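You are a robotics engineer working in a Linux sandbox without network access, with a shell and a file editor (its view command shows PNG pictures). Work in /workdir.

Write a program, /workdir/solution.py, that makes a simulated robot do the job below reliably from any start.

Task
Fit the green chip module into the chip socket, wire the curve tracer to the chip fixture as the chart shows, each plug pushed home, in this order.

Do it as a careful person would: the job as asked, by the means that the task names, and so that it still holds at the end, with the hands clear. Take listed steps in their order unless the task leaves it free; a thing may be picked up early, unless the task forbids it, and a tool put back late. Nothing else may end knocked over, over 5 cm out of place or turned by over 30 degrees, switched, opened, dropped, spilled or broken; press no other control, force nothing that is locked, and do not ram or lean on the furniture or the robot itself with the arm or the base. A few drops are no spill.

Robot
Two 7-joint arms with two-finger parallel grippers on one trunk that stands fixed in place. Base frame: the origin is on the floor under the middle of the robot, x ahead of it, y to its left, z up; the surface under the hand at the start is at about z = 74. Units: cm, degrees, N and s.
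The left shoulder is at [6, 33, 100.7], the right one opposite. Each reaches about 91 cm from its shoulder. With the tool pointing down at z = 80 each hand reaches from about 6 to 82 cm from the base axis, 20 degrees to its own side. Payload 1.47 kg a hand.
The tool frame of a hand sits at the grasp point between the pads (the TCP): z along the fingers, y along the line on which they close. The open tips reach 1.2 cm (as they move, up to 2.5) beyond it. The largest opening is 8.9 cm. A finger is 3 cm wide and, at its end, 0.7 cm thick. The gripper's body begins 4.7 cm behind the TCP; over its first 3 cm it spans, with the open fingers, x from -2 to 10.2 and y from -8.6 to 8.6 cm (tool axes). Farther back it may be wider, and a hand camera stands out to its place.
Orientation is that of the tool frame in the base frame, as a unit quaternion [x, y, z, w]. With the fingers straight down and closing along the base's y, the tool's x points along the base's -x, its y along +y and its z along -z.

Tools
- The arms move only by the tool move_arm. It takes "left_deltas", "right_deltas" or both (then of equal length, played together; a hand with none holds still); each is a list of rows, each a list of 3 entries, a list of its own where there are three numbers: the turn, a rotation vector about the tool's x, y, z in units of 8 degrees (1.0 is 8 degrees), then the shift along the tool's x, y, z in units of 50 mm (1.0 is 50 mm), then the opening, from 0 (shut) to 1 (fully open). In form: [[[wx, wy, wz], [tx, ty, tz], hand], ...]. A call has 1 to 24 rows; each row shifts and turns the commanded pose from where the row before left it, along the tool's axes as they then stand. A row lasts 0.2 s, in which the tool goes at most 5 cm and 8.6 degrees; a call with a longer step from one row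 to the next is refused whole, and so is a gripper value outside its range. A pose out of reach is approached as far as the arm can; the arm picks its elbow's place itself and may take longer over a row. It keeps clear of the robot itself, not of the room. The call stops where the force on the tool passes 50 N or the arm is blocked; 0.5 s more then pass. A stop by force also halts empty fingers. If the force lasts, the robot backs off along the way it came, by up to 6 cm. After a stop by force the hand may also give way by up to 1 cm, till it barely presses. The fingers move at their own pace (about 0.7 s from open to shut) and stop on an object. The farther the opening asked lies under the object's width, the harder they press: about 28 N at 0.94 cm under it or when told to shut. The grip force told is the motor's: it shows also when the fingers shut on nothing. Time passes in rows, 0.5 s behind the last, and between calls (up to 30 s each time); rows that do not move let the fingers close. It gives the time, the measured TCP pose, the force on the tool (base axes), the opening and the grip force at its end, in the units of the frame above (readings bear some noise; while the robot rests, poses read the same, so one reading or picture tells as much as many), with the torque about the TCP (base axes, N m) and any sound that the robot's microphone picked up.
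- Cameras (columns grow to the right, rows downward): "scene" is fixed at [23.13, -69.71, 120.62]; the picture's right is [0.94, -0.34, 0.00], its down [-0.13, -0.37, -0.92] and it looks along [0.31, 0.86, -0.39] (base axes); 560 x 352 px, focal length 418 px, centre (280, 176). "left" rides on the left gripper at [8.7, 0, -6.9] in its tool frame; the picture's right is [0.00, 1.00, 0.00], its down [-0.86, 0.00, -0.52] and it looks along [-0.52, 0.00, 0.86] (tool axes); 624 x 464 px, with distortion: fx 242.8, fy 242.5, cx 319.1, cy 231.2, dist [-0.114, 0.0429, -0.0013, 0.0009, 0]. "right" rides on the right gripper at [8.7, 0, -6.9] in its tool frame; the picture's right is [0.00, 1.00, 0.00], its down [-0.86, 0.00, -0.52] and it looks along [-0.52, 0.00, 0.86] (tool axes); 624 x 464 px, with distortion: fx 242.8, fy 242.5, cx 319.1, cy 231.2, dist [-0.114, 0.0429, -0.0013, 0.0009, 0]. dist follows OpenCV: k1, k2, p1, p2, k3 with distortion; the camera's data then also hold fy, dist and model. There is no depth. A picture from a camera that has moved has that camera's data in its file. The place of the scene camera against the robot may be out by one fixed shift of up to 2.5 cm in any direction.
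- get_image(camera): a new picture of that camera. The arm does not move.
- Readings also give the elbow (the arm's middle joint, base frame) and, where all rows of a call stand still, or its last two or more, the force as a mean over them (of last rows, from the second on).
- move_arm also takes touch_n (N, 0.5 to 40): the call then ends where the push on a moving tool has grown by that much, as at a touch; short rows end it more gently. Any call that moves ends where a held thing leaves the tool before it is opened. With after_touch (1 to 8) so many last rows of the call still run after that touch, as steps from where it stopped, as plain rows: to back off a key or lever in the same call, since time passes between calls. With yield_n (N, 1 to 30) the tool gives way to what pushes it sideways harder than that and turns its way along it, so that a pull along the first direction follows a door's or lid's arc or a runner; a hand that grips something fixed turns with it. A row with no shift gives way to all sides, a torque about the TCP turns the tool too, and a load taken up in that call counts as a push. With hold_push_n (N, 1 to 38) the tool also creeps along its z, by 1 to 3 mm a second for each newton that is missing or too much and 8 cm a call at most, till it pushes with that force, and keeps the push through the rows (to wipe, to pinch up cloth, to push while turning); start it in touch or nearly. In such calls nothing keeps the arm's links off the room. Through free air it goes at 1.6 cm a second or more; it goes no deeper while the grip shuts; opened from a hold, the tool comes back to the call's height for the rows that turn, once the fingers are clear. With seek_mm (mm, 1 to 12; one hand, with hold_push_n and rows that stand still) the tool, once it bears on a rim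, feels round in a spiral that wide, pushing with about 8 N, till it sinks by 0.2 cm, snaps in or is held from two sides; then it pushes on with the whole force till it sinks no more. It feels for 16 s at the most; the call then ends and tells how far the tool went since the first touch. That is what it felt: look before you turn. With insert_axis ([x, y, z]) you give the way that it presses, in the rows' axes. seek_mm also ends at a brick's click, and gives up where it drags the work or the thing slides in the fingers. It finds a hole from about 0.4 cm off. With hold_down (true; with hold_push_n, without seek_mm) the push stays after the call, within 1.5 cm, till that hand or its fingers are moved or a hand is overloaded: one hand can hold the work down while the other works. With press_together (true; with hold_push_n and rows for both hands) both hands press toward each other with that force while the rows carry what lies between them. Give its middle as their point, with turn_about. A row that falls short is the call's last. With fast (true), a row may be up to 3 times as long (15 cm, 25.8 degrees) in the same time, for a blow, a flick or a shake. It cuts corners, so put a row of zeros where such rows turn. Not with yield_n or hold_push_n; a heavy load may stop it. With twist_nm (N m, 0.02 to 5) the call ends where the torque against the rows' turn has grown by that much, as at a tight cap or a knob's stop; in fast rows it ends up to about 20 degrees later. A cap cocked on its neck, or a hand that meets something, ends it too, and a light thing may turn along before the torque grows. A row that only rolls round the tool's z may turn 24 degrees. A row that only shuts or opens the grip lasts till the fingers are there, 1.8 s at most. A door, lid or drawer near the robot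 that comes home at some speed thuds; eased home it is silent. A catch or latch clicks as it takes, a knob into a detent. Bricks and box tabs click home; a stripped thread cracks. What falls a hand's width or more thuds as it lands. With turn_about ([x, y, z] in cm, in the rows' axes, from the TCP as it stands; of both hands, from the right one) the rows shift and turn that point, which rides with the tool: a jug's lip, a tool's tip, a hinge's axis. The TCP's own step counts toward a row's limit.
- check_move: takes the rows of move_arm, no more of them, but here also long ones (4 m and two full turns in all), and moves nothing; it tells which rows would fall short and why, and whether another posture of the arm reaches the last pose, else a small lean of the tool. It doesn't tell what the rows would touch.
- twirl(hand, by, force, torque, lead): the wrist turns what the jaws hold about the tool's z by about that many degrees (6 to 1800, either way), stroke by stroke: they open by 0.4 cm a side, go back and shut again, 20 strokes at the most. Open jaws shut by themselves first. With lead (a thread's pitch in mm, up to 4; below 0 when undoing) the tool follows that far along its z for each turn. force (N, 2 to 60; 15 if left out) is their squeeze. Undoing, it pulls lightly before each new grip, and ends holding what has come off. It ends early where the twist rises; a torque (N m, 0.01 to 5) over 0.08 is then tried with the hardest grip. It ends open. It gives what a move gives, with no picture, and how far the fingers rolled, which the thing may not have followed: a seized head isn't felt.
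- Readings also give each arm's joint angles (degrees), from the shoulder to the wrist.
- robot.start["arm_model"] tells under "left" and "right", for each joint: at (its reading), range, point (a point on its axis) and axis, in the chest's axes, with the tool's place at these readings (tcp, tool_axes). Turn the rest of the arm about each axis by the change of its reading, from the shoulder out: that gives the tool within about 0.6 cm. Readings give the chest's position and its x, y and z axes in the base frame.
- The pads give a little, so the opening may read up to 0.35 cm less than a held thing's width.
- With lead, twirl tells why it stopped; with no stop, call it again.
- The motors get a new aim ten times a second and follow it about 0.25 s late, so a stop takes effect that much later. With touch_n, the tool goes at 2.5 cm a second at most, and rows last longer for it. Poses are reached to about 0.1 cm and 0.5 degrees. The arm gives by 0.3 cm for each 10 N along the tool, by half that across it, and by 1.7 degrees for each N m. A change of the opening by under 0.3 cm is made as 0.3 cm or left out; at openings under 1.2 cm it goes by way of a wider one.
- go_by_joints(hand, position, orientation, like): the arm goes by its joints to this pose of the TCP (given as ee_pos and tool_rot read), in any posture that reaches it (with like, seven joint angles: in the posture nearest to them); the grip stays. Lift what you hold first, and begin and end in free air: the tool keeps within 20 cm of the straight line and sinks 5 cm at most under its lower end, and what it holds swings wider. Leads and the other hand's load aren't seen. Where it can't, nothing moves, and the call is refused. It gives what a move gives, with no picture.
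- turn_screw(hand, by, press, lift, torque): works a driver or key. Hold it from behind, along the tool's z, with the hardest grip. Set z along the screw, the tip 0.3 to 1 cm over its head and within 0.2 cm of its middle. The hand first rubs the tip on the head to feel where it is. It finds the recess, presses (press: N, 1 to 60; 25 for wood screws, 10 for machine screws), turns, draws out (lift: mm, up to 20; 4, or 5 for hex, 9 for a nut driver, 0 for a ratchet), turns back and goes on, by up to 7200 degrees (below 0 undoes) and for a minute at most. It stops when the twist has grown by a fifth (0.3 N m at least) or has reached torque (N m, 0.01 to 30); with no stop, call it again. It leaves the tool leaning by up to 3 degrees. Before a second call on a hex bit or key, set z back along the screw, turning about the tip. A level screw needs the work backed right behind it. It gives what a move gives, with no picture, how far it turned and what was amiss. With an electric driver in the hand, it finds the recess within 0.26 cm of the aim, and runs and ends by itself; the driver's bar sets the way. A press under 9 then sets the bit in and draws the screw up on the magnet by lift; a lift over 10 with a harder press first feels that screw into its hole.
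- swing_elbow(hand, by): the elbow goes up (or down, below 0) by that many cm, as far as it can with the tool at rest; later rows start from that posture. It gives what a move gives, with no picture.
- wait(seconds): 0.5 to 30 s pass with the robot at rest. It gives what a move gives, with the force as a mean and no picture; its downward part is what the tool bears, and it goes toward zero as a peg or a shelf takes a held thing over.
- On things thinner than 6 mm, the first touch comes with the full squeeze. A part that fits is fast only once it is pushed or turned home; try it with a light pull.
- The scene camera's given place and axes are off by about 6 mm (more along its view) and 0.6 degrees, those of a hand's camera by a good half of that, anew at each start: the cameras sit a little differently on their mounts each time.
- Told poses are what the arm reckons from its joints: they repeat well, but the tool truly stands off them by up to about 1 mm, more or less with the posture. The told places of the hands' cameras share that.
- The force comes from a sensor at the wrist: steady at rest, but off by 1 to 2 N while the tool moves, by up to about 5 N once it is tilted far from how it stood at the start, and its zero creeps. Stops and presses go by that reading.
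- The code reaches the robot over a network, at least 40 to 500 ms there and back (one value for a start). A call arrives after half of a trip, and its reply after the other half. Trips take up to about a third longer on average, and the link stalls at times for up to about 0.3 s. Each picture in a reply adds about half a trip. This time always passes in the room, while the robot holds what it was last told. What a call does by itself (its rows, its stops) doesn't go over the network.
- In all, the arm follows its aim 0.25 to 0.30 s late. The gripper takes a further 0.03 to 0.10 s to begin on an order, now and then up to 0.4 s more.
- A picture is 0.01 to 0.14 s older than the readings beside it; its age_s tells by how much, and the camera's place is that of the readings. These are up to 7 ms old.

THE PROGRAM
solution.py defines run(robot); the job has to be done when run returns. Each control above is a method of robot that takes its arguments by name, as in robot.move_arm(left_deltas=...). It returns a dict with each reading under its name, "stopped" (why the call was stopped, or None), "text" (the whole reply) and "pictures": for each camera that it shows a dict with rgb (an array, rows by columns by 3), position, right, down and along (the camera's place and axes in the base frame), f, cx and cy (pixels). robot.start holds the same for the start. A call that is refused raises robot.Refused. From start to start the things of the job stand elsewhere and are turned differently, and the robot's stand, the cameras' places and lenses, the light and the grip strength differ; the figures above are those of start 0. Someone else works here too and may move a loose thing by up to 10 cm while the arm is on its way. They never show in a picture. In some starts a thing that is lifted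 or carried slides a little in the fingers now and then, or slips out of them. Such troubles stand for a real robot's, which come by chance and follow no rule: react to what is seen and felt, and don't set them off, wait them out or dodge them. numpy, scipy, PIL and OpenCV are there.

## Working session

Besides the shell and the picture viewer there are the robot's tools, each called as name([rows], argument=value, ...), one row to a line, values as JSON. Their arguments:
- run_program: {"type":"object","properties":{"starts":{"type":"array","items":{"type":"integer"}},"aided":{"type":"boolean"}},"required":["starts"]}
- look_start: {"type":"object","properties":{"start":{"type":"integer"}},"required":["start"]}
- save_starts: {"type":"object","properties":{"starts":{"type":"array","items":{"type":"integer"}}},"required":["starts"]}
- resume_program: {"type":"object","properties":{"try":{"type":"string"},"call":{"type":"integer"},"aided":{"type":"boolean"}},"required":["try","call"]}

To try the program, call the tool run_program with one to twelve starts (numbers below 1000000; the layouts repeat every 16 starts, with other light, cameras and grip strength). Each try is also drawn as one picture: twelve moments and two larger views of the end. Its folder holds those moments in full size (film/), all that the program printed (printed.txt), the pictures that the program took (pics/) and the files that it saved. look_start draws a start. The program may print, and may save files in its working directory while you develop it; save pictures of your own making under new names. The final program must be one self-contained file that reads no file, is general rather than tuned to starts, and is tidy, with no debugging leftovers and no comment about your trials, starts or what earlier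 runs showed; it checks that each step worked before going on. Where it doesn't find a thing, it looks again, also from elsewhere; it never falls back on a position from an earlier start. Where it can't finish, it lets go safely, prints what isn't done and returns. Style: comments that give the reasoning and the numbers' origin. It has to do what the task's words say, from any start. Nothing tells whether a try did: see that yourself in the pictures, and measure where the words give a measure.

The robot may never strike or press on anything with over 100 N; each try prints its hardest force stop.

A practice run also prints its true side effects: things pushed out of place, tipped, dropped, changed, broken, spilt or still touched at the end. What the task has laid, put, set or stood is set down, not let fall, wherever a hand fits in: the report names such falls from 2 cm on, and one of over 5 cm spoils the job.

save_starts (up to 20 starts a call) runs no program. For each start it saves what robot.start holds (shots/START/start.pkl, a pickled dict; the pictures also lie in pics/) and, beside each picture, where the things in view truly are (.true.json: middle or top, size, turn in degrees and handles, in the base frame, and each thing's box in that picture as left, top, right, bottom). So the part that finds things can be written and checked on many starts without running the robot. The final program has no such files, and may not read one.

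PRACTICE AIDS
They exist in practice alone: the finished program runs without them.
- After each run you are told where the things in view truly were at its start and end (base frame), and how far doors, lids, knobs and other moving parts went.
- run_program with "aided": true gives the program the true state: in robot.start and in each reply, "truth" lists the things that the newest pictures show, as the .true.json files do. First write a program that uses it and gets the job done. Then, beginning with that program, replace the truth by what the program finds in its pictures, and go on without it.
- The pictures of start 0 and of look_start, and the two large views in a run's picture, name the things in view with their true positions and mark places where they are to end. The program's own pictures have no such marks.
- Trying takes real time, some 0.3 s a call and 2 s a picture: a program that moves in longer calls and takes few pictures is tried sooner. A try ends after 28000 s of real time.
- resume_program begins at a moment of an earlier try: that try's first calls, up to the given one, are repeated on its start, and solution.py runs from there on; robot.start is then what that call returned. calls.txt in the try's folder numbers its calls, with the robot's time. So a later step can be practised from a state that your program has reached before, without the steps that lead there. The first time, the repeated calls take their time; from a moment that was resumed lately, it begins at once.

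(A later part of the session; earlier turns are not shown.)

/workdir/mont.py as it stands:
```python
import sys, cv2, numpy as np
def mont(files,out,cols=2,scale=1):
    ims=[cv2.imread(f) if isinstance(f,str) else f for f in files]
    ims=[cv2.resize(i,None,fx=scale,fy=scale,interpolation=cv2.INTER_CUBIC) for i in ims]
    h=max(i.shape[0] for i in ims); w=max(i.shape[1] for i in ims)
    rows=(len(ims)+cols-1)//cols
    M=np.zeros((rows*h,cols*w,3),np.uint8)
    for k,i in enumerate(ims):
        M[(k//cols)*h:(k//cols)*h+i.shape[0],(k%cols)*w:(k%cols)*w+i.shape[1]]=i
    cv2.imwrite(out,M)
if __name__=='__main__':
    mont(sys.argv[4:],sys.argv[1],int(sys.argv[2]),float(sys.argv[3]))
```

View /workdir/v/a.png

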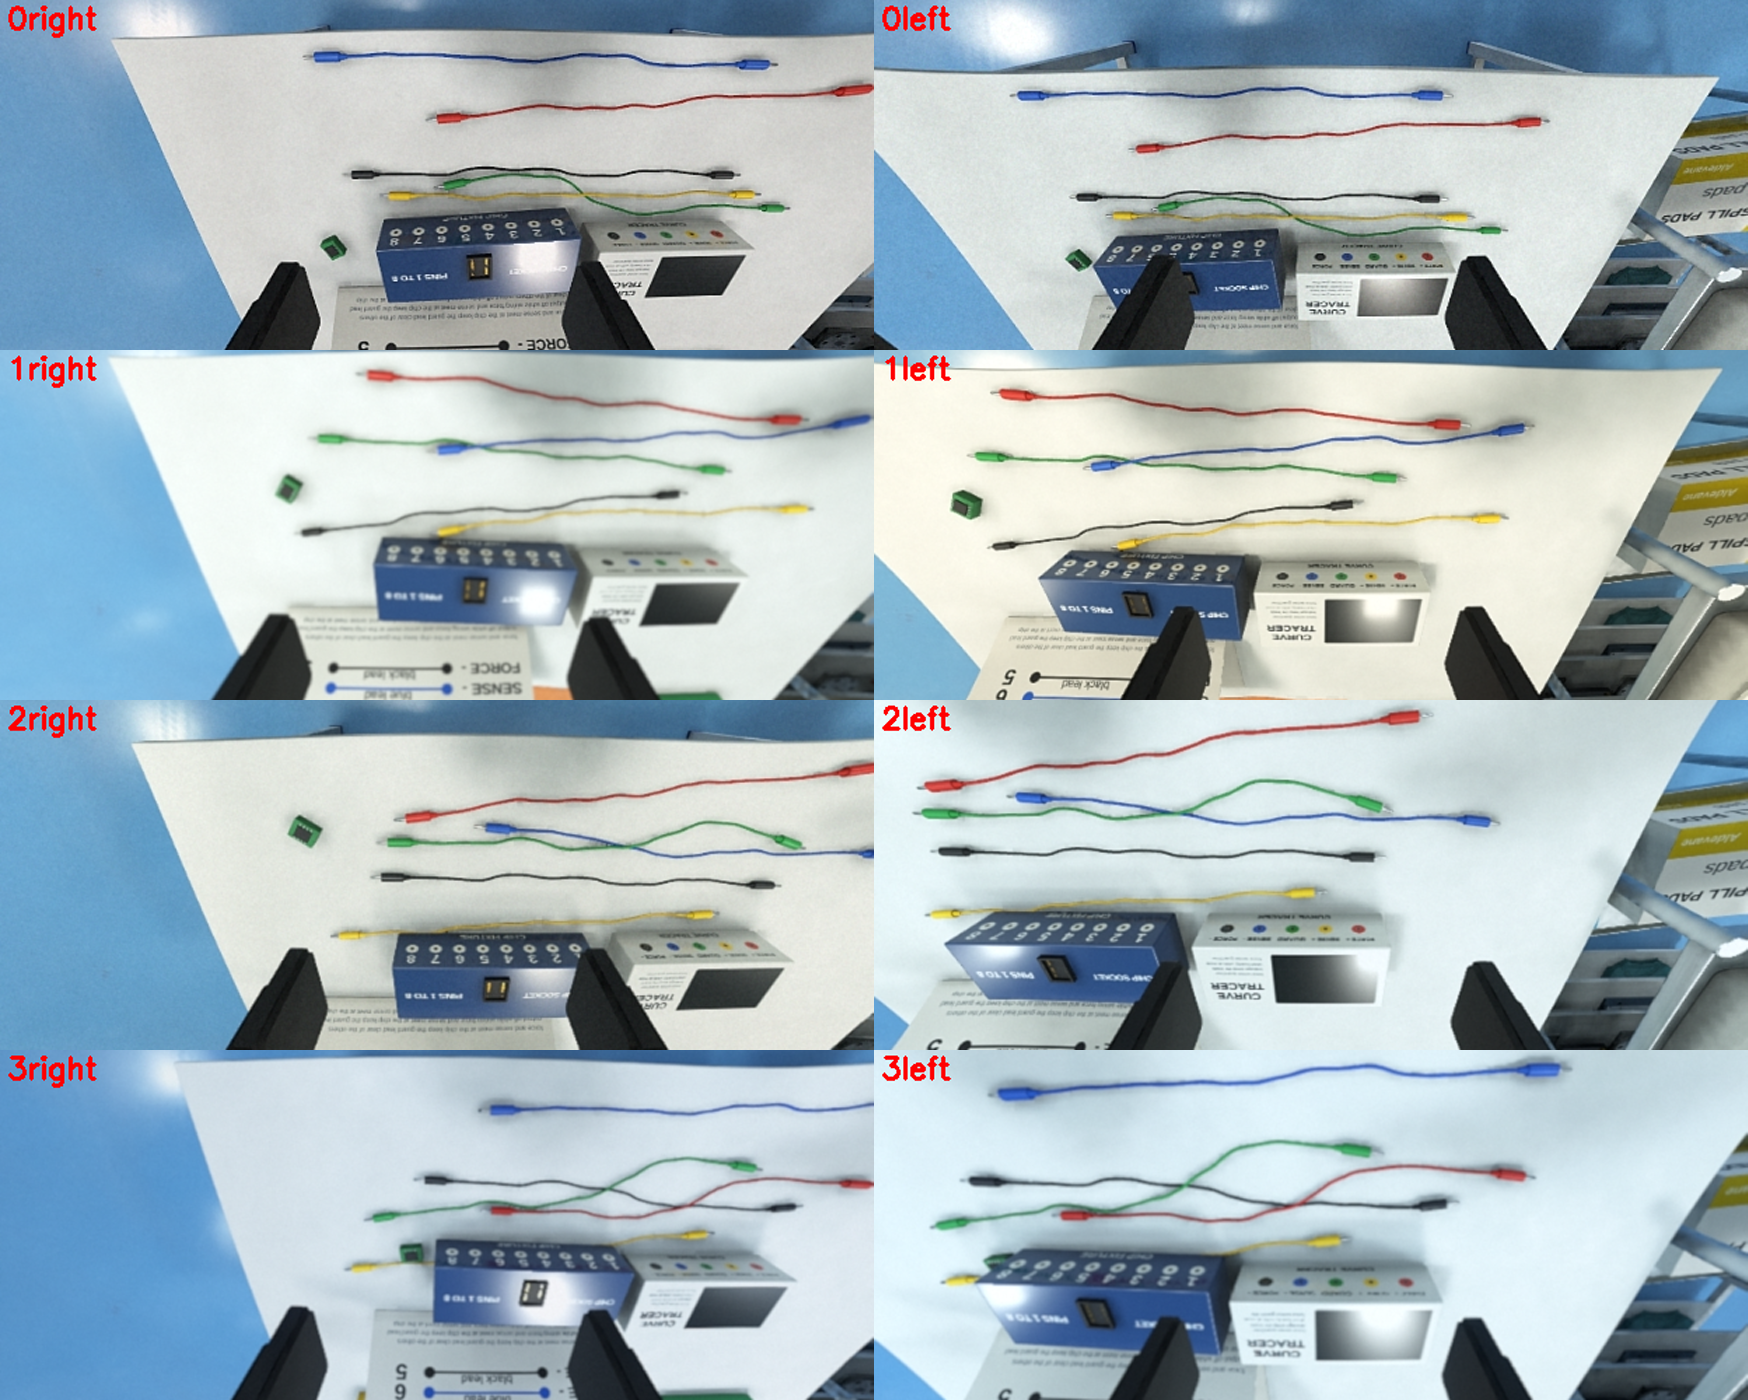

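View /workdir/v/b.png

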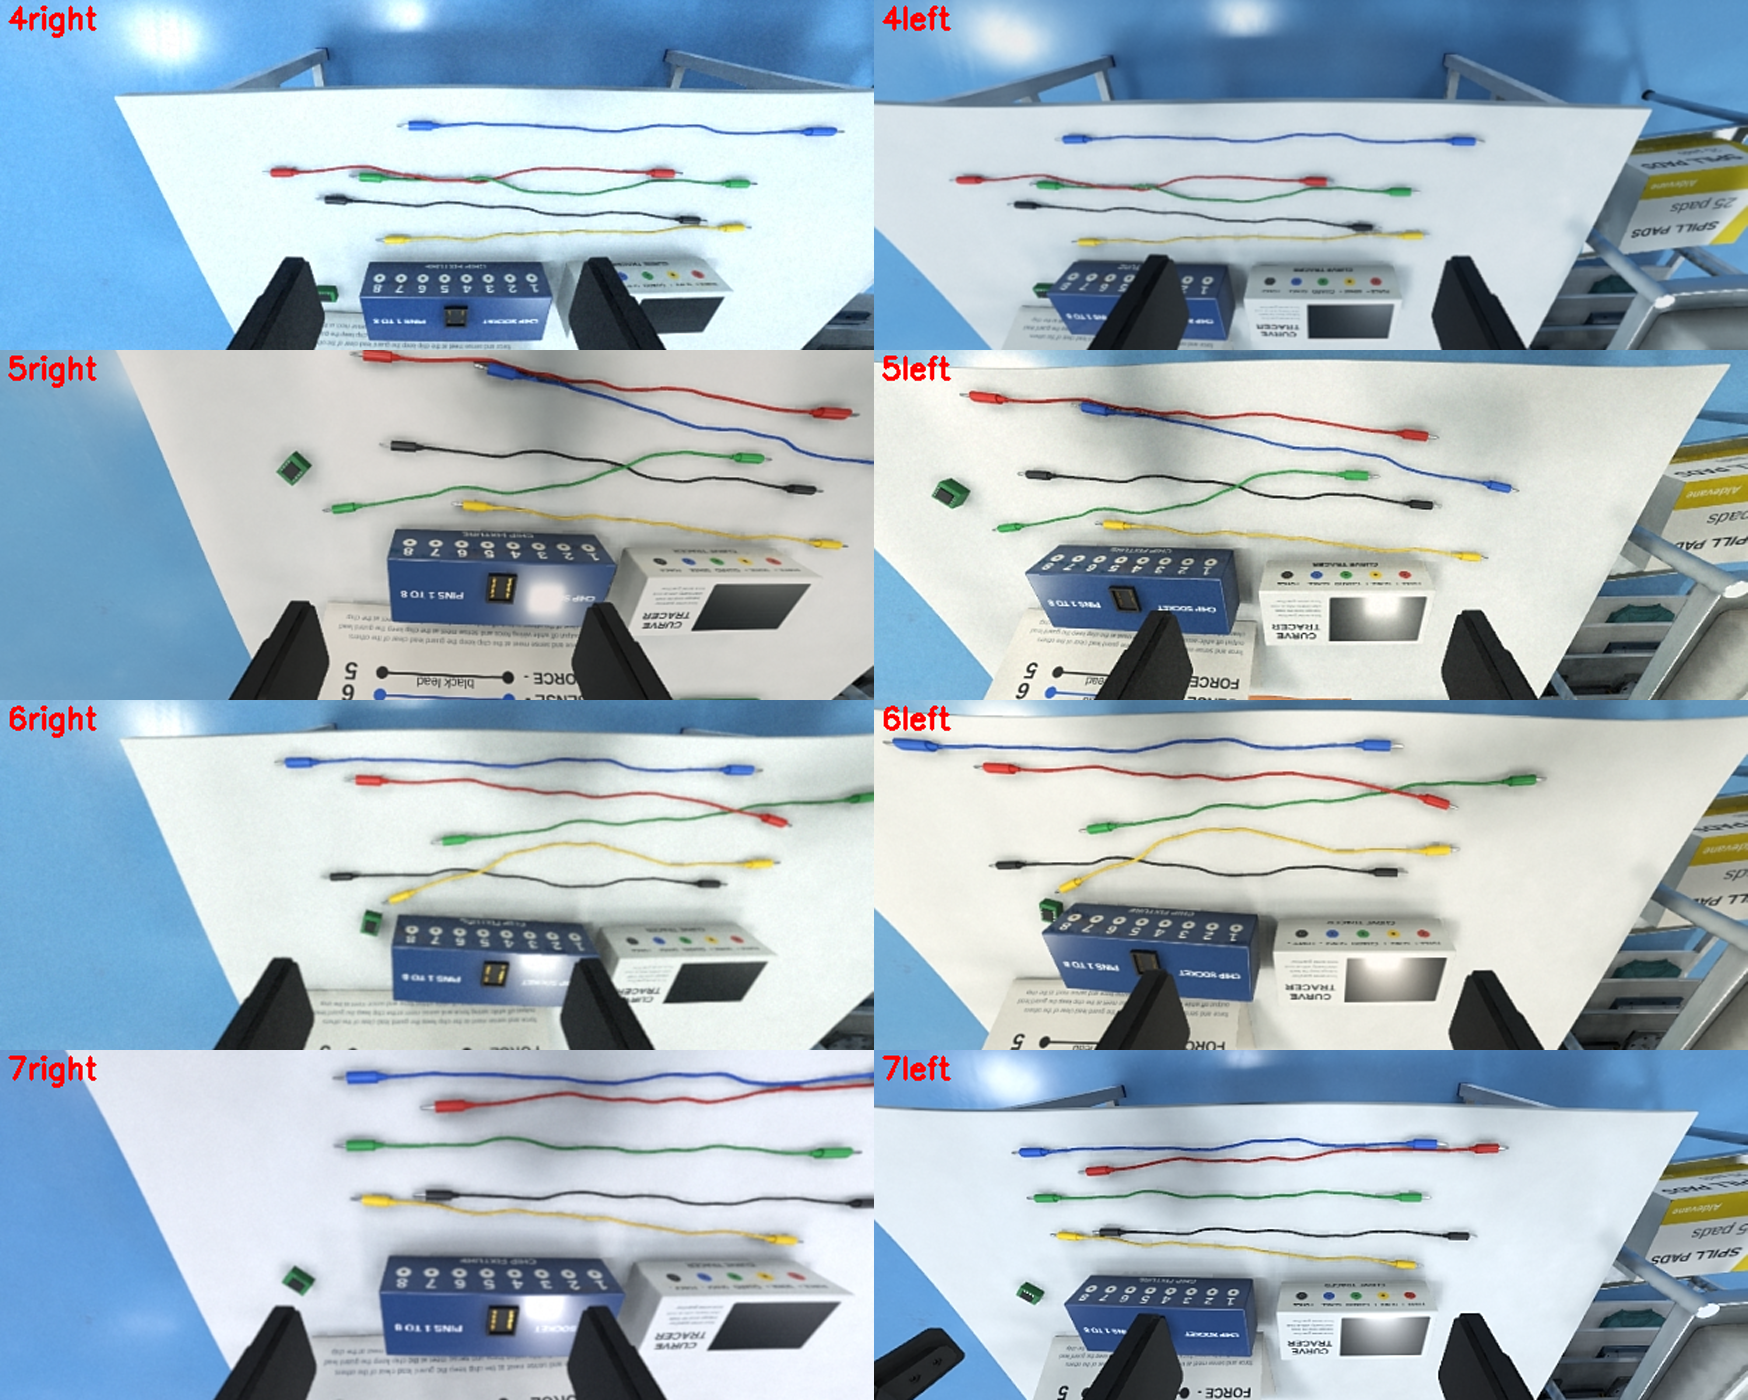

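View /workdir/v/c.png

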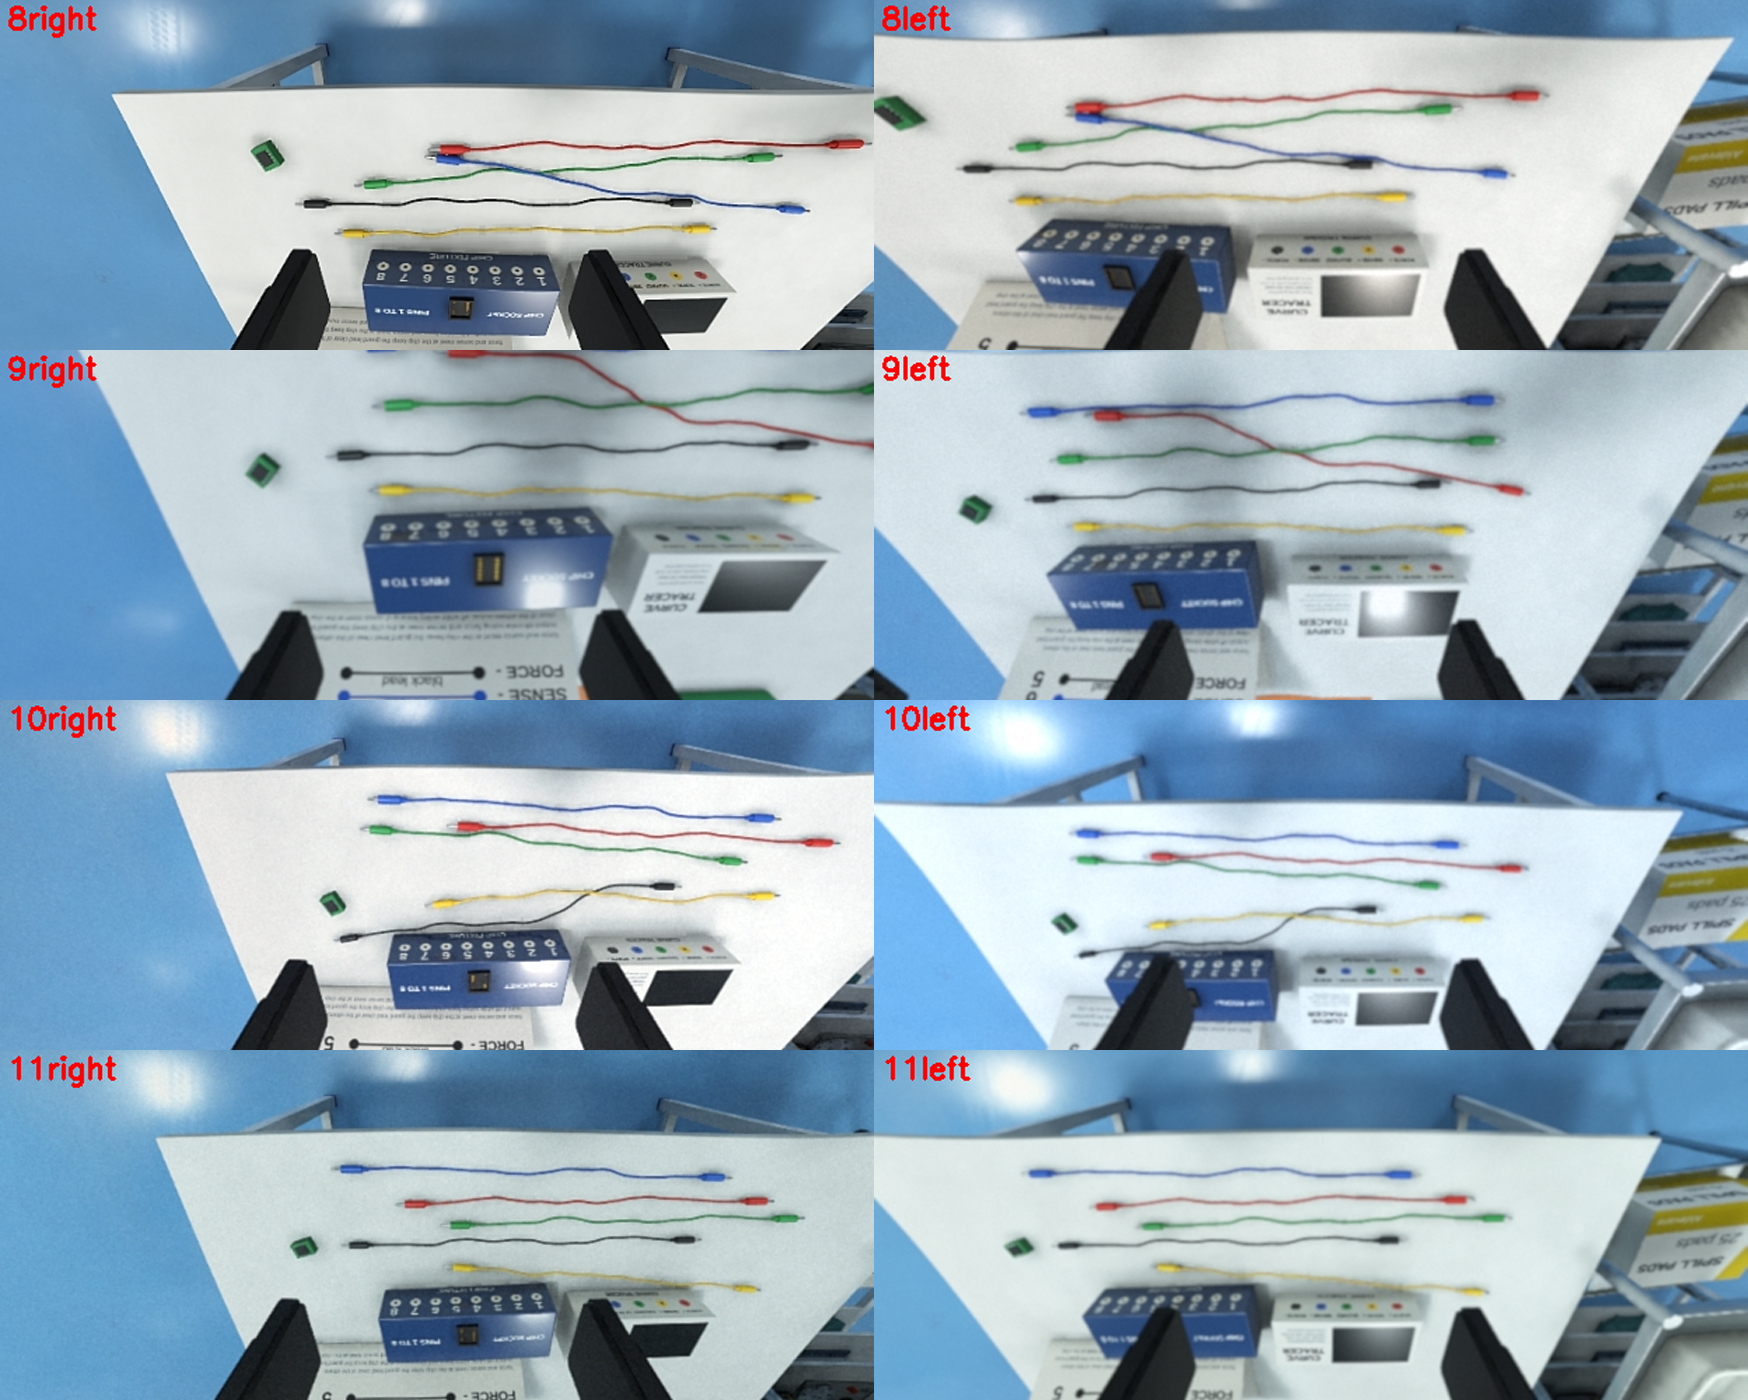

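View /workdir/v/d.png

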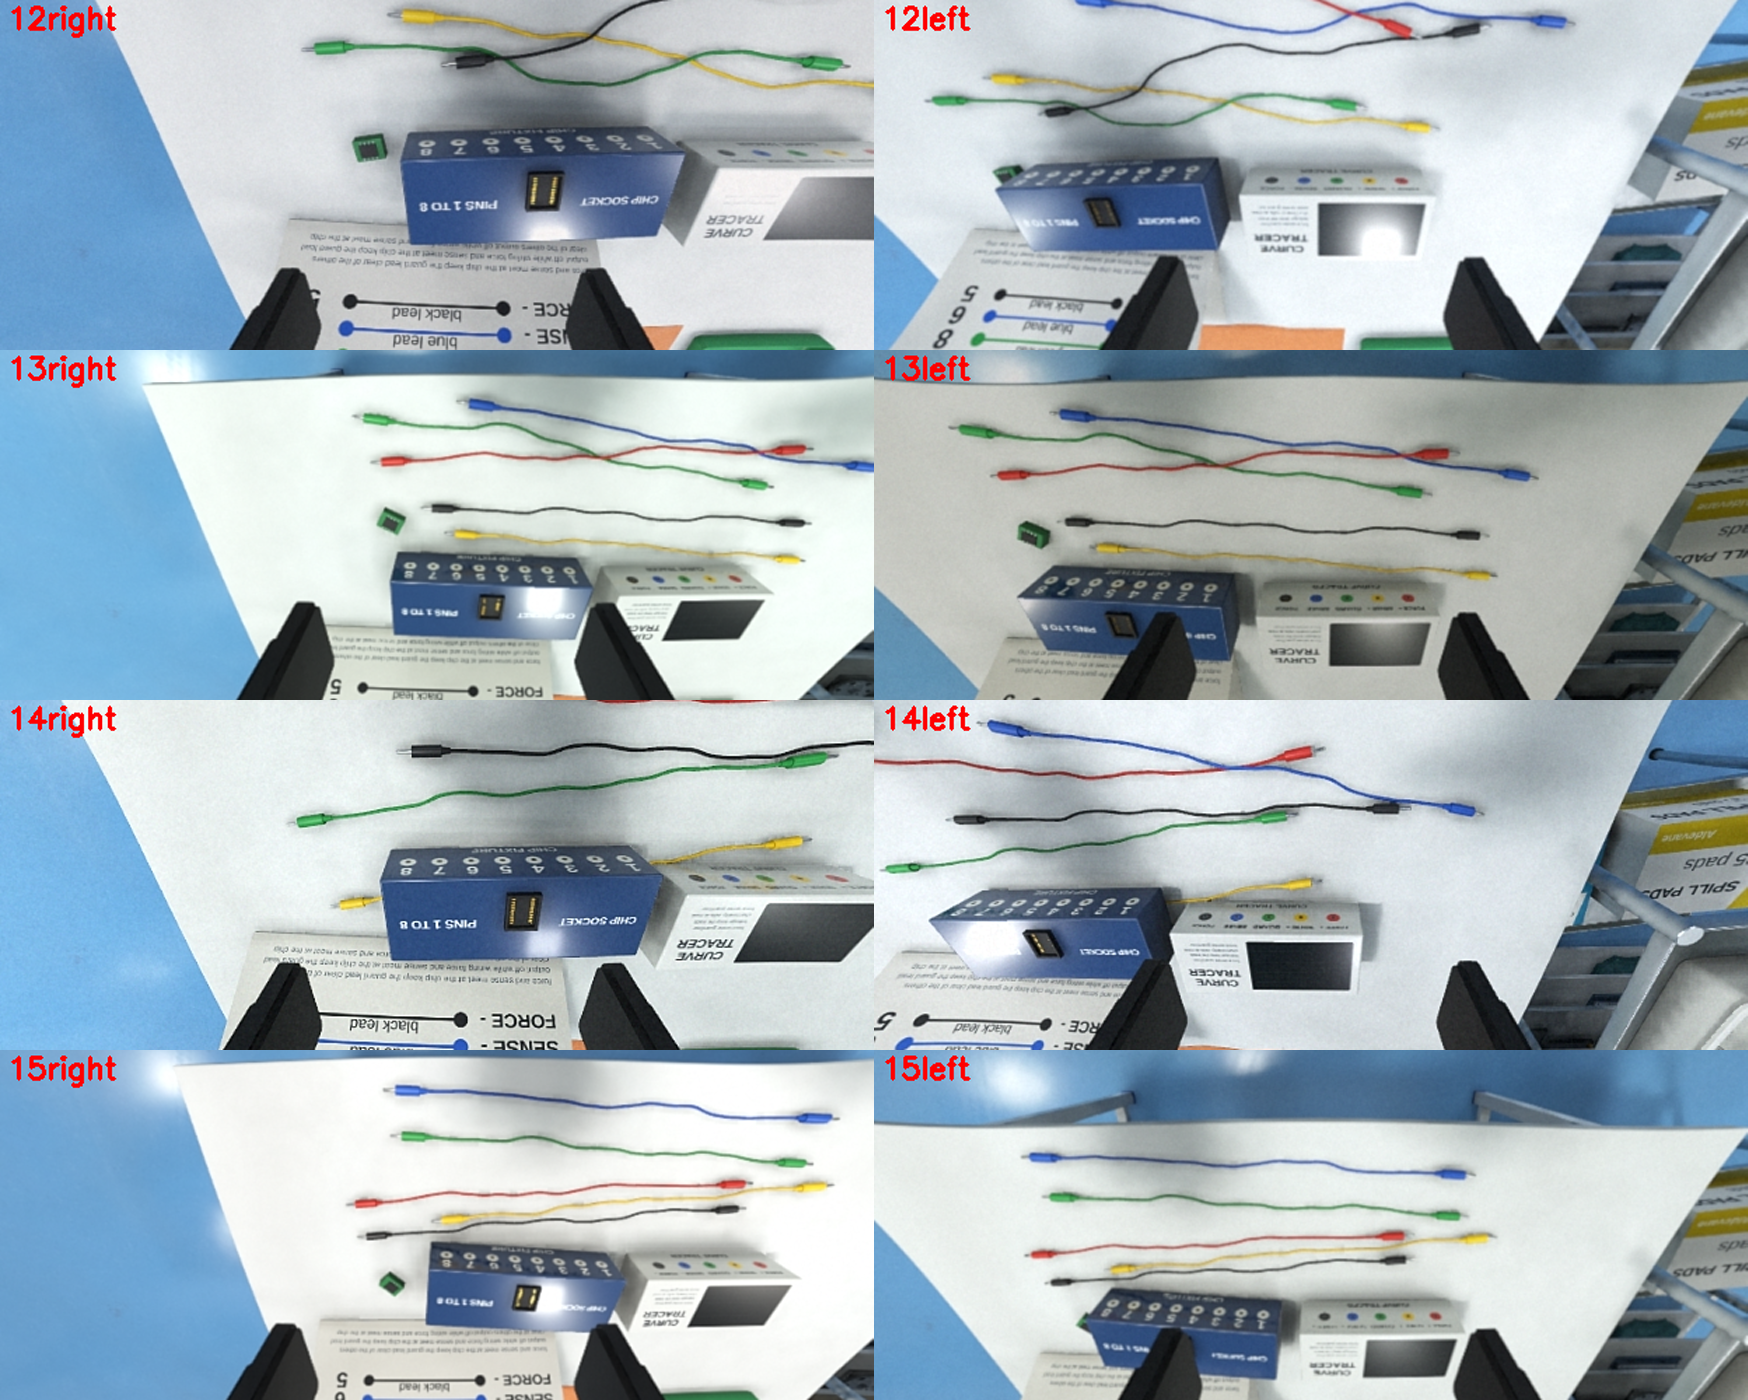

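```bash
cd /workdir && mkdir -p dev && cat > dev/base0.py <<'E'
import numpy as np, cv2, pickle, time, os
from scipy.spatial.transform import Rotation as Rot
DOWN=np.array([[-1.,0,0],[0,1,0],[0,0,-1]])
def Rz(a): return Rot.from_euler('z',a,degrees=True).as_matrix()
def Ry(a): return Rot.from_euler('y',a,degrees=True).as_matrix()
def Rx(a): return Rot.from_euler('x',a,degrees=True).as_matrix()
class Bot:
    def __init__(s,robot):
        s.r=robot; s.last=robot.start; s.grip={h:min(1,robot.start[h+'_gripper_width']/8.89) for h in('left','right')}; s.n=0
    def pose(s,h):
        return np.array(s.last[h+'_ee_pos'],float),Rot.from_quat(s.last[h+'_tool_rot']).as_matrix()
    def rows(s,h,p,R,grip=None,step=4.0,turn=8.0,n=None):
        p0,R0=s.pose(h); p=np.array(p,float)
        if R is None: R=R0
        if grip is not None: s.grip[h]=grip
        rv=Rot.from_matrix(R0.T@R).as_rotvec()
        if n is None: n=max(1,int(np.ceil(max(np.linalg.norm(p-p0)/step,np.degrees(np.linalg.norm(rv))/turn))))
        rows=[];Rc=R0
        for i in range(n):
            rows.append([list(np.degrees(rv)/n/8),list(Rc.T@(p-p0)/n/5),s.grip[h]])
            Rc=Rc@Rot.from_rotvec(rv/n).as_matrix()
        return rows
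    def call(s,h,rows,**kw):
        t=time.time()
        s.last=s.r.move_arm(**{h+'_deltas':rows},**kw)
        L=s.last
        print(f"[{L['time_s']}] {h} n={len(rows)} {kw} pos",L[h+'_ee_pos'],'F',L[h+'_contact_force'],'w',L[h+'_gripper_width'],L[h+'_gripper_force'],'stop',L['stopped'],list(L['pictures']),'real %.1f'%(time.time()-t))
        return L
    def go(s,h,p,R=None,grip=None,step=4.0,turn=8.0,n=None,**kw):
        rows=s.rows(h,p,R,grip,step,turn,n)
        for i in range(0,len(rows),24):
            s.call(h,rows[i:i+24],**kw)
        p1,R1=s.pose(h)
        print('    err',np.round(p1-p,2), 'ang',None if R is None else round(np.degrees(Rot.from_matrix(R1.T@R).magnitude()),2),s.last[h+'_joint angles'])
        return s.last
    def hand(s,h,g,n=1):
        s.grip[h]=g
        return s.call(h,[[[0,0,0],[0,0,0],g]]*n)
    def snap(s,cam,name=None):
        t=time.time()
        r=s.r.get_image(camera=cam)
        s.n+=1
        pickle.dump(r,open(f'snap_{s.n:02d}_{name or cam}.pkl','wb'))
        cv2.imwrite(f'snap_{s.n:02d}_{name or cam}.png',r['pictures'][cam]['rgb'][...,::-1])
        print('snap',s.n,name,'real %.1f'%(time.time()-t))
        return r
E
cat dev/base0.py > solution.py; cat >> solution.py <<'E'
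def run(robot):
    print(os.getcwd(), [a for a in dir(robot) if not a.startswith('_')])
    b=Bot(robot)
    print(robot.start['truth'])
    L=b.go('right',[52,-2,90],DOWN)
    print(L['text']); print(L.keys())
    r=b.snap('right','fix_a'); print(r['text'], r.keys())
    b.go('right',[50,-2,80],DOWN); b.snap('right','fix_b')
    b.go('right',[52,-2,82],Ry(-40)@DOWN); b.snap('right','fix_c')
    b.go('right',[52,-2,92],DOWN)
    b.go('right',[60,-0.3,86],DOWN); b.snap('right','sock')
    b.go('right',[58,-23,90],DOWN)
    b.go('right',[63,-23,78],DOWN); b.snap('right','chip')
    b.go('right',[63,-23,78],Rz(27)@DOWN); b.snap('right','chip2')
    b.go('right',[63,-23,78],Rz(-63)@DOWN); b.snap('right','chip3')
    b.go('right',[45,-20,85],Rz(-90)@DOWN)
    b.go('right',[35.8,-18.5,77.5],Rz(-90)@DOWN); b.snap('right','plug')
    b.snap('scene')
    b.go('right',[35.8,-18.5,78.5],DOWN); b.snap('right','plug2')
    b.go('right',[38,-25,100],DOWN)
    b.go('left',[50,25,90],DOWN); b.snap('left','tr_a')
    b.go('left',[52,25,80],DOWN); b.snap('left','tr_b')
    b.go('left',[54,25,82],Ry(-40)@DOWN); b.snap('left','tr_c')
    b.go('left',[40,35,88],DOWN)
    b.go('left',[36.1,33.6,77.5],Rz(90)@DOWN); b.snap('left','plugl')
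    b.snap('scene')
    b.go('left',[40,35,98],DOWN)
E
```

```text
(no output)
```

run_program(starts=[0], aided=true)

```text
start 0: the program ran to its end; ended at 59 s after 34 calls; force stops 0; side effects: none; picture: runs/002_start0/film.png
truly, at the start (base frame, cm): green chip module middle [64.9, -23.2, 74.9], turned -63.0 degrees; chip socket top [62.2, -0.3, 82.2], turned -86.0 degrees; blue test lead middle [36.0, 7.6, 74.2]; blue test plug middle [36.1, 34.6, 74.6], turned 0.0 degrees; blue test plug middle [35.8, -19.5, 74.6], turned 179.0 degrees; red test lead middle [41.4, 22.1, 74.2]; red test plug middle [39.4, 49.1, 74.6], turned -176.0 degrees; red test plug middle [43.6, -4.8, 74.6], turned 5.0 degrees; green test lead middle [56.0, 22.0, 74.2]; green test plug middle [57.9, 48.4, 74.6], turned 178.0 degrees; green test plug middle [53.4, -4.0, 74.6], turned 14.0 degrees; black test lead middle [51.6, 10.0, 74.2]; black test plug middle [51.8, 37.0, 74.6], turned 168.0 degrees; black test plug middle [51.7, -17.1, 74.6], turned 19.0 degrees; yellow test lead middle [55.4, 15.0, 74.3]; yellow test plug middle [55.2, 42.1, 74.6], turned 177.0 degrees
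truly, at the end (base frame, cm): green chip module middle [64.9, -23.2, 74.9], turned -63.0 degrees; chip socket top [62.2, -0.3, 82.2], turned -86.0 degrees; blue test lead middle [36.0, 7.6, 74.2]; blue test plug middle [36.1, 34.6, 74.6], turned 0.0 degrees; blue test plug middle [35.8, -19.5, 74.6], turned 179.0 degrees; red test lead middle [41.4, 22.1, 74.2]; red test plug middle [39.4, 49.1, 74.6], turned -176.0 degrees; red test plug middle [43.6, -4.8, 74.6], turned 5.0 degrees; green test lead middle [56.0, 22.0, 74.2]; green test plug middle [57.9, 48.4, 74.6], turned 178.0 degrees; green test plug middle [53.4, -4.0, 74.6], turned 14.0 degrees; black test lead middle [51.6, 10.0, 74.2]; black test plug middle [51.8, 37.0, 74.6], turned 168.0 degrees; black test plug middle [51.7, -17.1, 74.6], turned 19.0 degrees; yellow test lead middle [55.4, 15.0, 74.3]; yellow test plug middle [55.2, 42.1, 74.6], turned 177.0 degrees
 err [-0.05 -0.04  0.1 ] ang 0.62 [19.1, 34.8, -10.5, 101.4, 9.0, 44.7, -176.4]
snap 5 chip real 1.0
[22.2] right n=4 {} pos [62.96, -22.81, 77.9] F [-0.1, -0.1, 0.0] w 8.89 0.1 stop None [] real 2.1
    err [-0.04  0.19 -0.1 ] ang 0.37 [-23.3, 42.5, 39.7, 100.0, -34.7, 50.2, -174.9]
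snap 6 chip2 real 1.0
[27.0] right n=12 {} pos [63.0, -23.13, 78.02] F [0.0, 0.0, -0.1] w 8.89 0.1 stop None [] real 2.8
    err [ 0.   -0.13  0.02] ang 0.27 [-10.7, 37.0, 23.5, 101.0, -19.1, 46.1, -94.9]
snap 7 chip3 real 1.0
[29.8] right n=5 {} pos [44.98, -20.03, 84.99] F [0.0, 0.1, -0.2] w 8.89 0.1 stop None [] real 1.4
    err [-0.02 -0.03 -0.01] ang 0.26 [-11.2, -0.9, 29.6, 139.1, 0.7, 41.5, -72.2]
[31.3] right n=3 {} pos [35.77, -18.57, 77.54] F [0.4, -0.4, -0.2] w 8.89 0.1 stop None [] real 1.0
    err [-0.03 -0.07  0.04] ang 0.23 [-6.7, -2.4, 33.1, 157.4, 3.1, 24.7, -66.4]
snap 8 plug real 0.9
snap 9 None real 0.8
[36.0] right n=12 {} pos [35.88, -18.45, 78.46] F [0.0, -0.3, -0.3] w 8.89 0.1 stop None [] real 2.2
    err [ 0.08  0.05 -0.04] ang 0.11 [0.2, -4.2, 26.6, 157.1, 4.2, 26.7, -156.9]
snap 10 plug2 real 0.8
[39.0] right n=6 {} pos [37.95, -24.93, 100.07] F [0.0, -0.3, -0.2] w 8.89 0.0 stop None [] real 1.6
    err [-0.05  0.07  0.07] ang 0.4 [-3.2, -30.0, 14.7, 138.3, 7.5, 70.8, -173.0]
[41.5] left n=7 {} pos [49.97, 25.06, 89.99] F [-0.4, 0.2, 0.2] w 8.89 0.0 stop None [] real 1.7
    err [-0.03  0.06 -0.01] ang 0.11 [72.2, 1.1, -62.2, 128.0, 1.2, 51.6, -170.7]
snap 11 tr_a real 0.8
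[44.5] left n=3 {} pos [52.16, 25.02, 80.09] F [-0.2, 0.3, 0.4] w 8.89 0.1 stop None [] real 1.5
    err [0.16 0.02 0.09] ang 0.0 [26.1, 15.6, -16.3, 128.4, 7.3, 36.8, -175.4]
snap 12 tr_b real 0.9
[47.2] left n=5 {} pos [53.88, 25.0, 81.99] F [0.4, 0.8, -0.3] w 8.89 0.1 stop None [] real 1.4
    err [-0.12  0.   -0.01] ang 0.35 [62.0, 21.4, -52.9, 153.4, -13.6, -27.0, -148.6]
snap 13 tr_c real 0.9
[51.2] left n=6 {} pos [40.01, 34.95, 88.05] F [0.2, 0.2, -0.1] w 8.89 0.1 stop None [] real 2.4
    err [ 0.01 -0.05  0.05] ang 0.49 [62.3, -39.2, -63.1, 147.8, -40.9, 59.7, -150.6]
[54.6] left n=12 {} pos [36.05, 33.6, 77.41] F [0.1, 0.3, 0.2] w 8.89 0.1 stop None [] real 2.3
    err [-0.05  0.   -0.09] ang 0.26 [54.5, -12.3, -61.3, 162.3, -25.2, 26.0, -73.4]
snap 14 plugl real 0.9
snap 15 None real 0.8
[59.2] left n=12 {} pos [39.98, 34.89, 98.13] F [-0.4, 0.4, 0.0] w 8.89 0.1 stop None [] real 2.5
    err [-0.02 -0.11  0.13] ang 0.28 [62.7, -47.1, -51.6, 137.0, -35.8, 79.0, -150.3]
```

```bash
cd /workdir && ls runs/002_start0 runs/002_start0/pics | head -80; cut -c1-400 runs/002_start0/printed.txt | head -90; cat runs/002_start0/calls.txt | head -10 | cut -c1-200
```

```text
runs/002_start0:
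calls.txt
film
film.png
pics
printed.txt
snap_01_fix_a.pkl
snap_01_fix_a.png
snap_02_fix_b.pkl
snap_02_fix_b.png
snap_03_fix_c.pkl
snap_03_fix_c.png
snap_04_sock.pkl
snap_04_sock.png
snap_05_chip.pkl
snap_05_chip.png
snap_06_chip2.pkl
snap_06_chip2.png
snap_07_chip3.pkl
snap_07_chip3.png
snap_08_plug.pkl
snap_08_plug.png
snap_09_scene.pkl
snap_09_scene.png
snap_10_plug2.pkl
snap_10_plug2.png
snap_11_tr_a.pkl
snap_11_tr_a.png
snap_12_tr_b.pkl
snap_12_tr_b.png
snap_13_tr_c.pkl
snap_13_tr_c.png
snap_14_plugl.pkl
snap_14_plugl.png
snap_15_scene.pkl
snap_15_scene.png
solution.py

runs/002_start0/pics:
000_left.json
000_left.png
000_right.json
000_right.png
000_scene.json
000_scene.png
002_right.json
002_right.png
004_right.json
004_right.png
007_right.json
007_right.png
011_right.json
011_right.png
015_right.json
015_right.png
017_right.json
017_right.png
020_right.json
020_right.png
023_right.json
023_right.png
024_scene.json
024_scene.png
026_right.json
026_right.png
030_left.json
030_left.png
033_left.json
033_left.png
035_left.json
035_left.png
039_left.json
039_left.png
040_scene.json
040_scene.png
/workdir/runs/002_start0 ['Refused', 'start']
[{'name': 'green chip module', 'centre': [64.9, -23.2, 74.9], 'size': [2.6, 3.4, 1.9], 'yaw': -63.0, 'tilt': 0, 'foot_top_z': [74.0, 75.9]}, {'name': 'chip socket', 'top': [62.2, -0.3, 82.2], 'size': [2.7, 3.5], 'yaw': -86.0}, {'name': 'blue test lead', 'centre': [36.0, 7.6, 74.2], 'corners': [[35.8, -17.0, 74.6], [36.1, 32.0, 74.6], [36.1, 32.0, 74.6], [35.8, -17.0, 74.6]], 'top_z': 74.6}, {'name
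[2.3] right n=7 {} pos [51.99, -1.98, 89.92] F [-0.2, 0.0, 0.0] w 8.89 0.1 stop None [] real 1.4
    err [-0.01  0.02 -0.08] ang 0.16 [32.4, 19.8, 1.8, 102.7, -0.7, 57.6, -145.5]
time_s: 2.3
left_ee_pos: [33.73, 19.91, 111.63]
left_tool_rot: [0.0, 1.0, 0.0, 0.0]
left_contact_force: [-0.4, 0.3, 0.4]
left_wrist_torque: [-0.05, -0.05, -0.01]
left_gripper_width: 8.89
left_gripper_force: 0.1
left_joint angles: [66.0, -37.7, -26.3, 121.0, -15.8, 93.5, -136.4]
left_elbow: [2.4, 46.9, 126.81]
right_ee_pos: [51.99, -1.98, 89.92]
right_tool_rot: [0.001, 1.0, 0.0, -0.001]
right_contact_force: [-0.2, 0.0, 0.0]
right_wrist_torque: [-0.01, -0.03, -0.01]
right_gripper_width: 8.89
right_gripper_force: 0.1
right_joint angles: [32.4, 19.8, 1.8, 102.7, -0.7, 57.6, -145.5]
right_elbow: [18.5, -24.89, 126.49]
right joints allow a turn about the tool's z of: [350.0, -30.0]
chest position: [0.02, -0.0, 100.7]
chest axes: [[1.0, 0.0, 0.0], [0.0, 1.0, 0.0], [0.0, 0.0, 1.0]]
dict_keys(['stopped', 'text', 'time_s', 'left_ee_pos', 'left_tool_rot', 'left_contact_force', 'left_wrist_torque', 'left_gripper_width', 'left_gripper_force', 'left_joint angles', 'left_elbow', 'right_ee_pos', 'right_tool_rot', 'right_contact_force', 'right_wrist_torque', 'right_gripper_width', 'right_gripper_force', 'right_joint angles', 'right_elbow', "right joints allow a turn about the tool's 
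snap 1 fix_a real 1.2
taken dict_keys(['stopped', 'text', 'taken', 'truth', 'pictures'])
[4.5] right n=3 {} pos [49.95, -1.99, 80.08] F [0.2, -0.4, 0.4] w 8.89 0.0 stop None [] real 1.3
    err [-0.05  0.01  0.08] ang 0.0 [32.5, 25.6, 2.9, 112.0, -1.9, 42.4, -143.5]
snap 2 fix_b real 1.0
[7.3] right n=5 {} pos [51.96, -2.02, 81.88] F [-0.4, 0.0, 0.3] w 8.89 0.1 stop None [] real 1.5
    err [-0.04 -0.02 -0.12] ang 0.63 [80.1, 27.0, -47.9, 127.5, -69.3, 5.2, -71.5]
snap 3 fix_c real 1.4
[10.6] right n=5 {} pos [52.07, -1.98, 92.0] F [0.1, -0.2, 0.0] w 8.89 0.1 stop None [] real 1.9
    err [0.07 0.02 0.  ] ang 0.53 [40.7, 18.6, -7.6, 101.0, 2.5, 60.4, -147.2]
[12.9] right n=3 {} pos [59.94, -0.32, 86.1] F [0.1, -0.2, -0.2] w 8.89 0.1 stop None [] real 1.6
    err [-0.06 -0.02  0.1 ] ang 0.36 [36.0, 37.1, -6.3, 82.8, 4.1, 60.2, -151.1]
snap 4 sock real 1.0
[16.5] right n=6 {} pos [58.1, -22.87, 89.91] F [-0.2, -0.3, 0.0] w 8.89 0.0 stop None [] real 1.9
    err [ 0.1   0.13 -0.09] ang 0.2 [21.8, 15.7, -11.7, 108.9, 3.8, 55.8, -171.6]
[19.0] right n=4 {} pos [62.95, -23.04, 78.1] F [0.1, -0.3, -0.1] w 8.89 0.1 stop None [] real 1.5
    err [-0.05 -0.04  0.1 ] ang 0.62 [19.1, 34.8, -10.5, 101.4, 9.0, 44.7, -176.4]
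snap 5 chip real 1.0
[22.2] right n=4 {} pos [62.96, -22.81, 77.9] F [-0.1, -0.1, 0.0] w 8.89 0.1 stop None [] real 2.1
    err [-0.04  0.19 -0.1 ] ang 0.37 [-23.3, 42.5, 39.7, 100.0, -34.7, 50.2, -174.9]
snap 6 chip2 real 1.0
[27.0] right n=12 {} pos [63.0, -23.13, 78.02] F [0.0, 0.0, -0.1] w 8.89 0.1 stop None [] real 2.8
    err [ 0.   -0.13  0.02] ang 0.27 [-10.7, 37.0, 23.5, 101.0, -19.1, 46.1, -94.9]
snap 7 chip3 real 1.0
[29.8] right n=5 {} pos [44.98, -20.03, 84.99] F [0.0, 0.1, -0.2] w 8.89 0.1 stop None [] real 1.4
    err [-0.02 -0.03 -0.01] ang 0.26 [-11.2, -0.9, 29.6, 139.1, 0.7, 41.5, -72.2]
[31.3] right n=3 {} pos [35.77, -18.57, 77.54] F [0.4, -0.4, -0.2] w 8.89 0.1 stop None [] real 1.0
    err [-0.03 -0.07  0.04] ang 0.23 [-6.7, -2.4, 33.1, 157.4, 3.1, 24.7, -66.4]
snap 8 plug real 0.9
snap 9 None real 0.8
[36.0] right n=12 {} pos [35.88, -18.45, 78.46] F [0.0, -0.3, -0.3] w 8.89 0.1 stop None [] real 2.2
    err [ 0.08  0.05 -0.04] ang 0.11 [0.2, -4.2, 26.6, 157.1, 4.2, 26.7, -156.9]
snap 10 plug2 real 0.8
[39.0] right n=6 {} pos [37.95, -24.93, 100.07] F [0.0, -0.3, -0.2] w 8.89 0.0 stop None [] real 1.6
    err [-0.05  0.07  0.07] ang 0.4 [-3.2, -30.0, 14.7, 138.3, 7.5, 70.8, -173.0]
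[41.5] left n=7 {} pos [49.97, 25.06, 89.99] F [-0.4, 0.2, 0.2] w 8.89 0.0 stop None [] real 1.7
    err [-0.03  0.06 -0.01] ang 0.11 [72.2, 1.1, -62.2, 128.0, 1.2, 51.6, -170.7]
snap 11 tr_a real 0.8
[44.5] left n=3 {} pos [52.16, 25.02, 80.09] F [-0.2, 0.3, 0.4] w 8.89 0.1 stop None [] real 1.5
    err [0.16 0.02 0.09] ang 0.0 [26.1, 15.6, -16.3, 128.4, 7.3, 36.8, -175.4]
snap 12 tr_b real 0.9
[47.2] left n=5 {} pos [53.88, 25.0, 81.99] F [0.4, 0.8, -0.3] w 8.89 0.1 stop None [] real 1.4
    err [-0.12  0.   -0.01] ang 0.35 [62.0, 21.4, -52.9, 153.4, -13.6, -27.0, -148.6]
snap 13 tr_c real 0.9
[51.2] left n=6 {} pos [40.01, 34.95, 88.05] F [0.2, 0.2, -0.1] w 8.89 0.1 stop None [] real 2.4
    err [ 0.01 -0.05  0.05] ang 0.49 [62.3, -39.2, -63.1, 147.8, -40.9, 59.7, -150.6]
[54.6] left n=12 {} pos [36.05, 33.6, 77.41] F [0.1, 0.3, 0.2] w 8.89 0.1 stop None [] real 2.3
    err [-0.05  0.   -0.09] ang 0.26 [54.5, -12.3, -61.3, 162.3, -25.2, 26.0, -73.4]
snap 14 plugl real 0.9
snap 15 None real 0.8
[59.2] left n=12 {} pos [39.98, 34.89, 98.13] F [-0.4, 0.4, 0.0] w 8.89 0.1 stop None [] real 2.5
    err [-0.02 -0.11  0.13] ang 0.28 [62.7, -47.1, -51.6, 137.0, -35.8, 79.0, -150.3]
1 2.3 s move_arm
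2 2.7 s get_image
3 4.5 s move_arm
4 5.0 s get_image
5 7.3 s move_arm
6 7.7 s get_image
7 10.6 s move_arm
8 12.9 s move_arm
9 13.4 s get_image
10 16.5 s move_arm
```

```bash
cd /workdir && R=runs/002_start0; python3 mont.py v/a.png 2 1.5 $R/snap_0{1,2,3,4}*.png;  python3 mont.py v/b.png 2 1.5 $R/snap_0{5,6,7,8}*.png; python3 mont.py v/c.png 2 1.5 $R/snap_1{1,2,3,4}*.png; python3 mont.py v/d.png 2 1.5 $R/snap_{09,10,15}*.png
```

```text
(no output)
```

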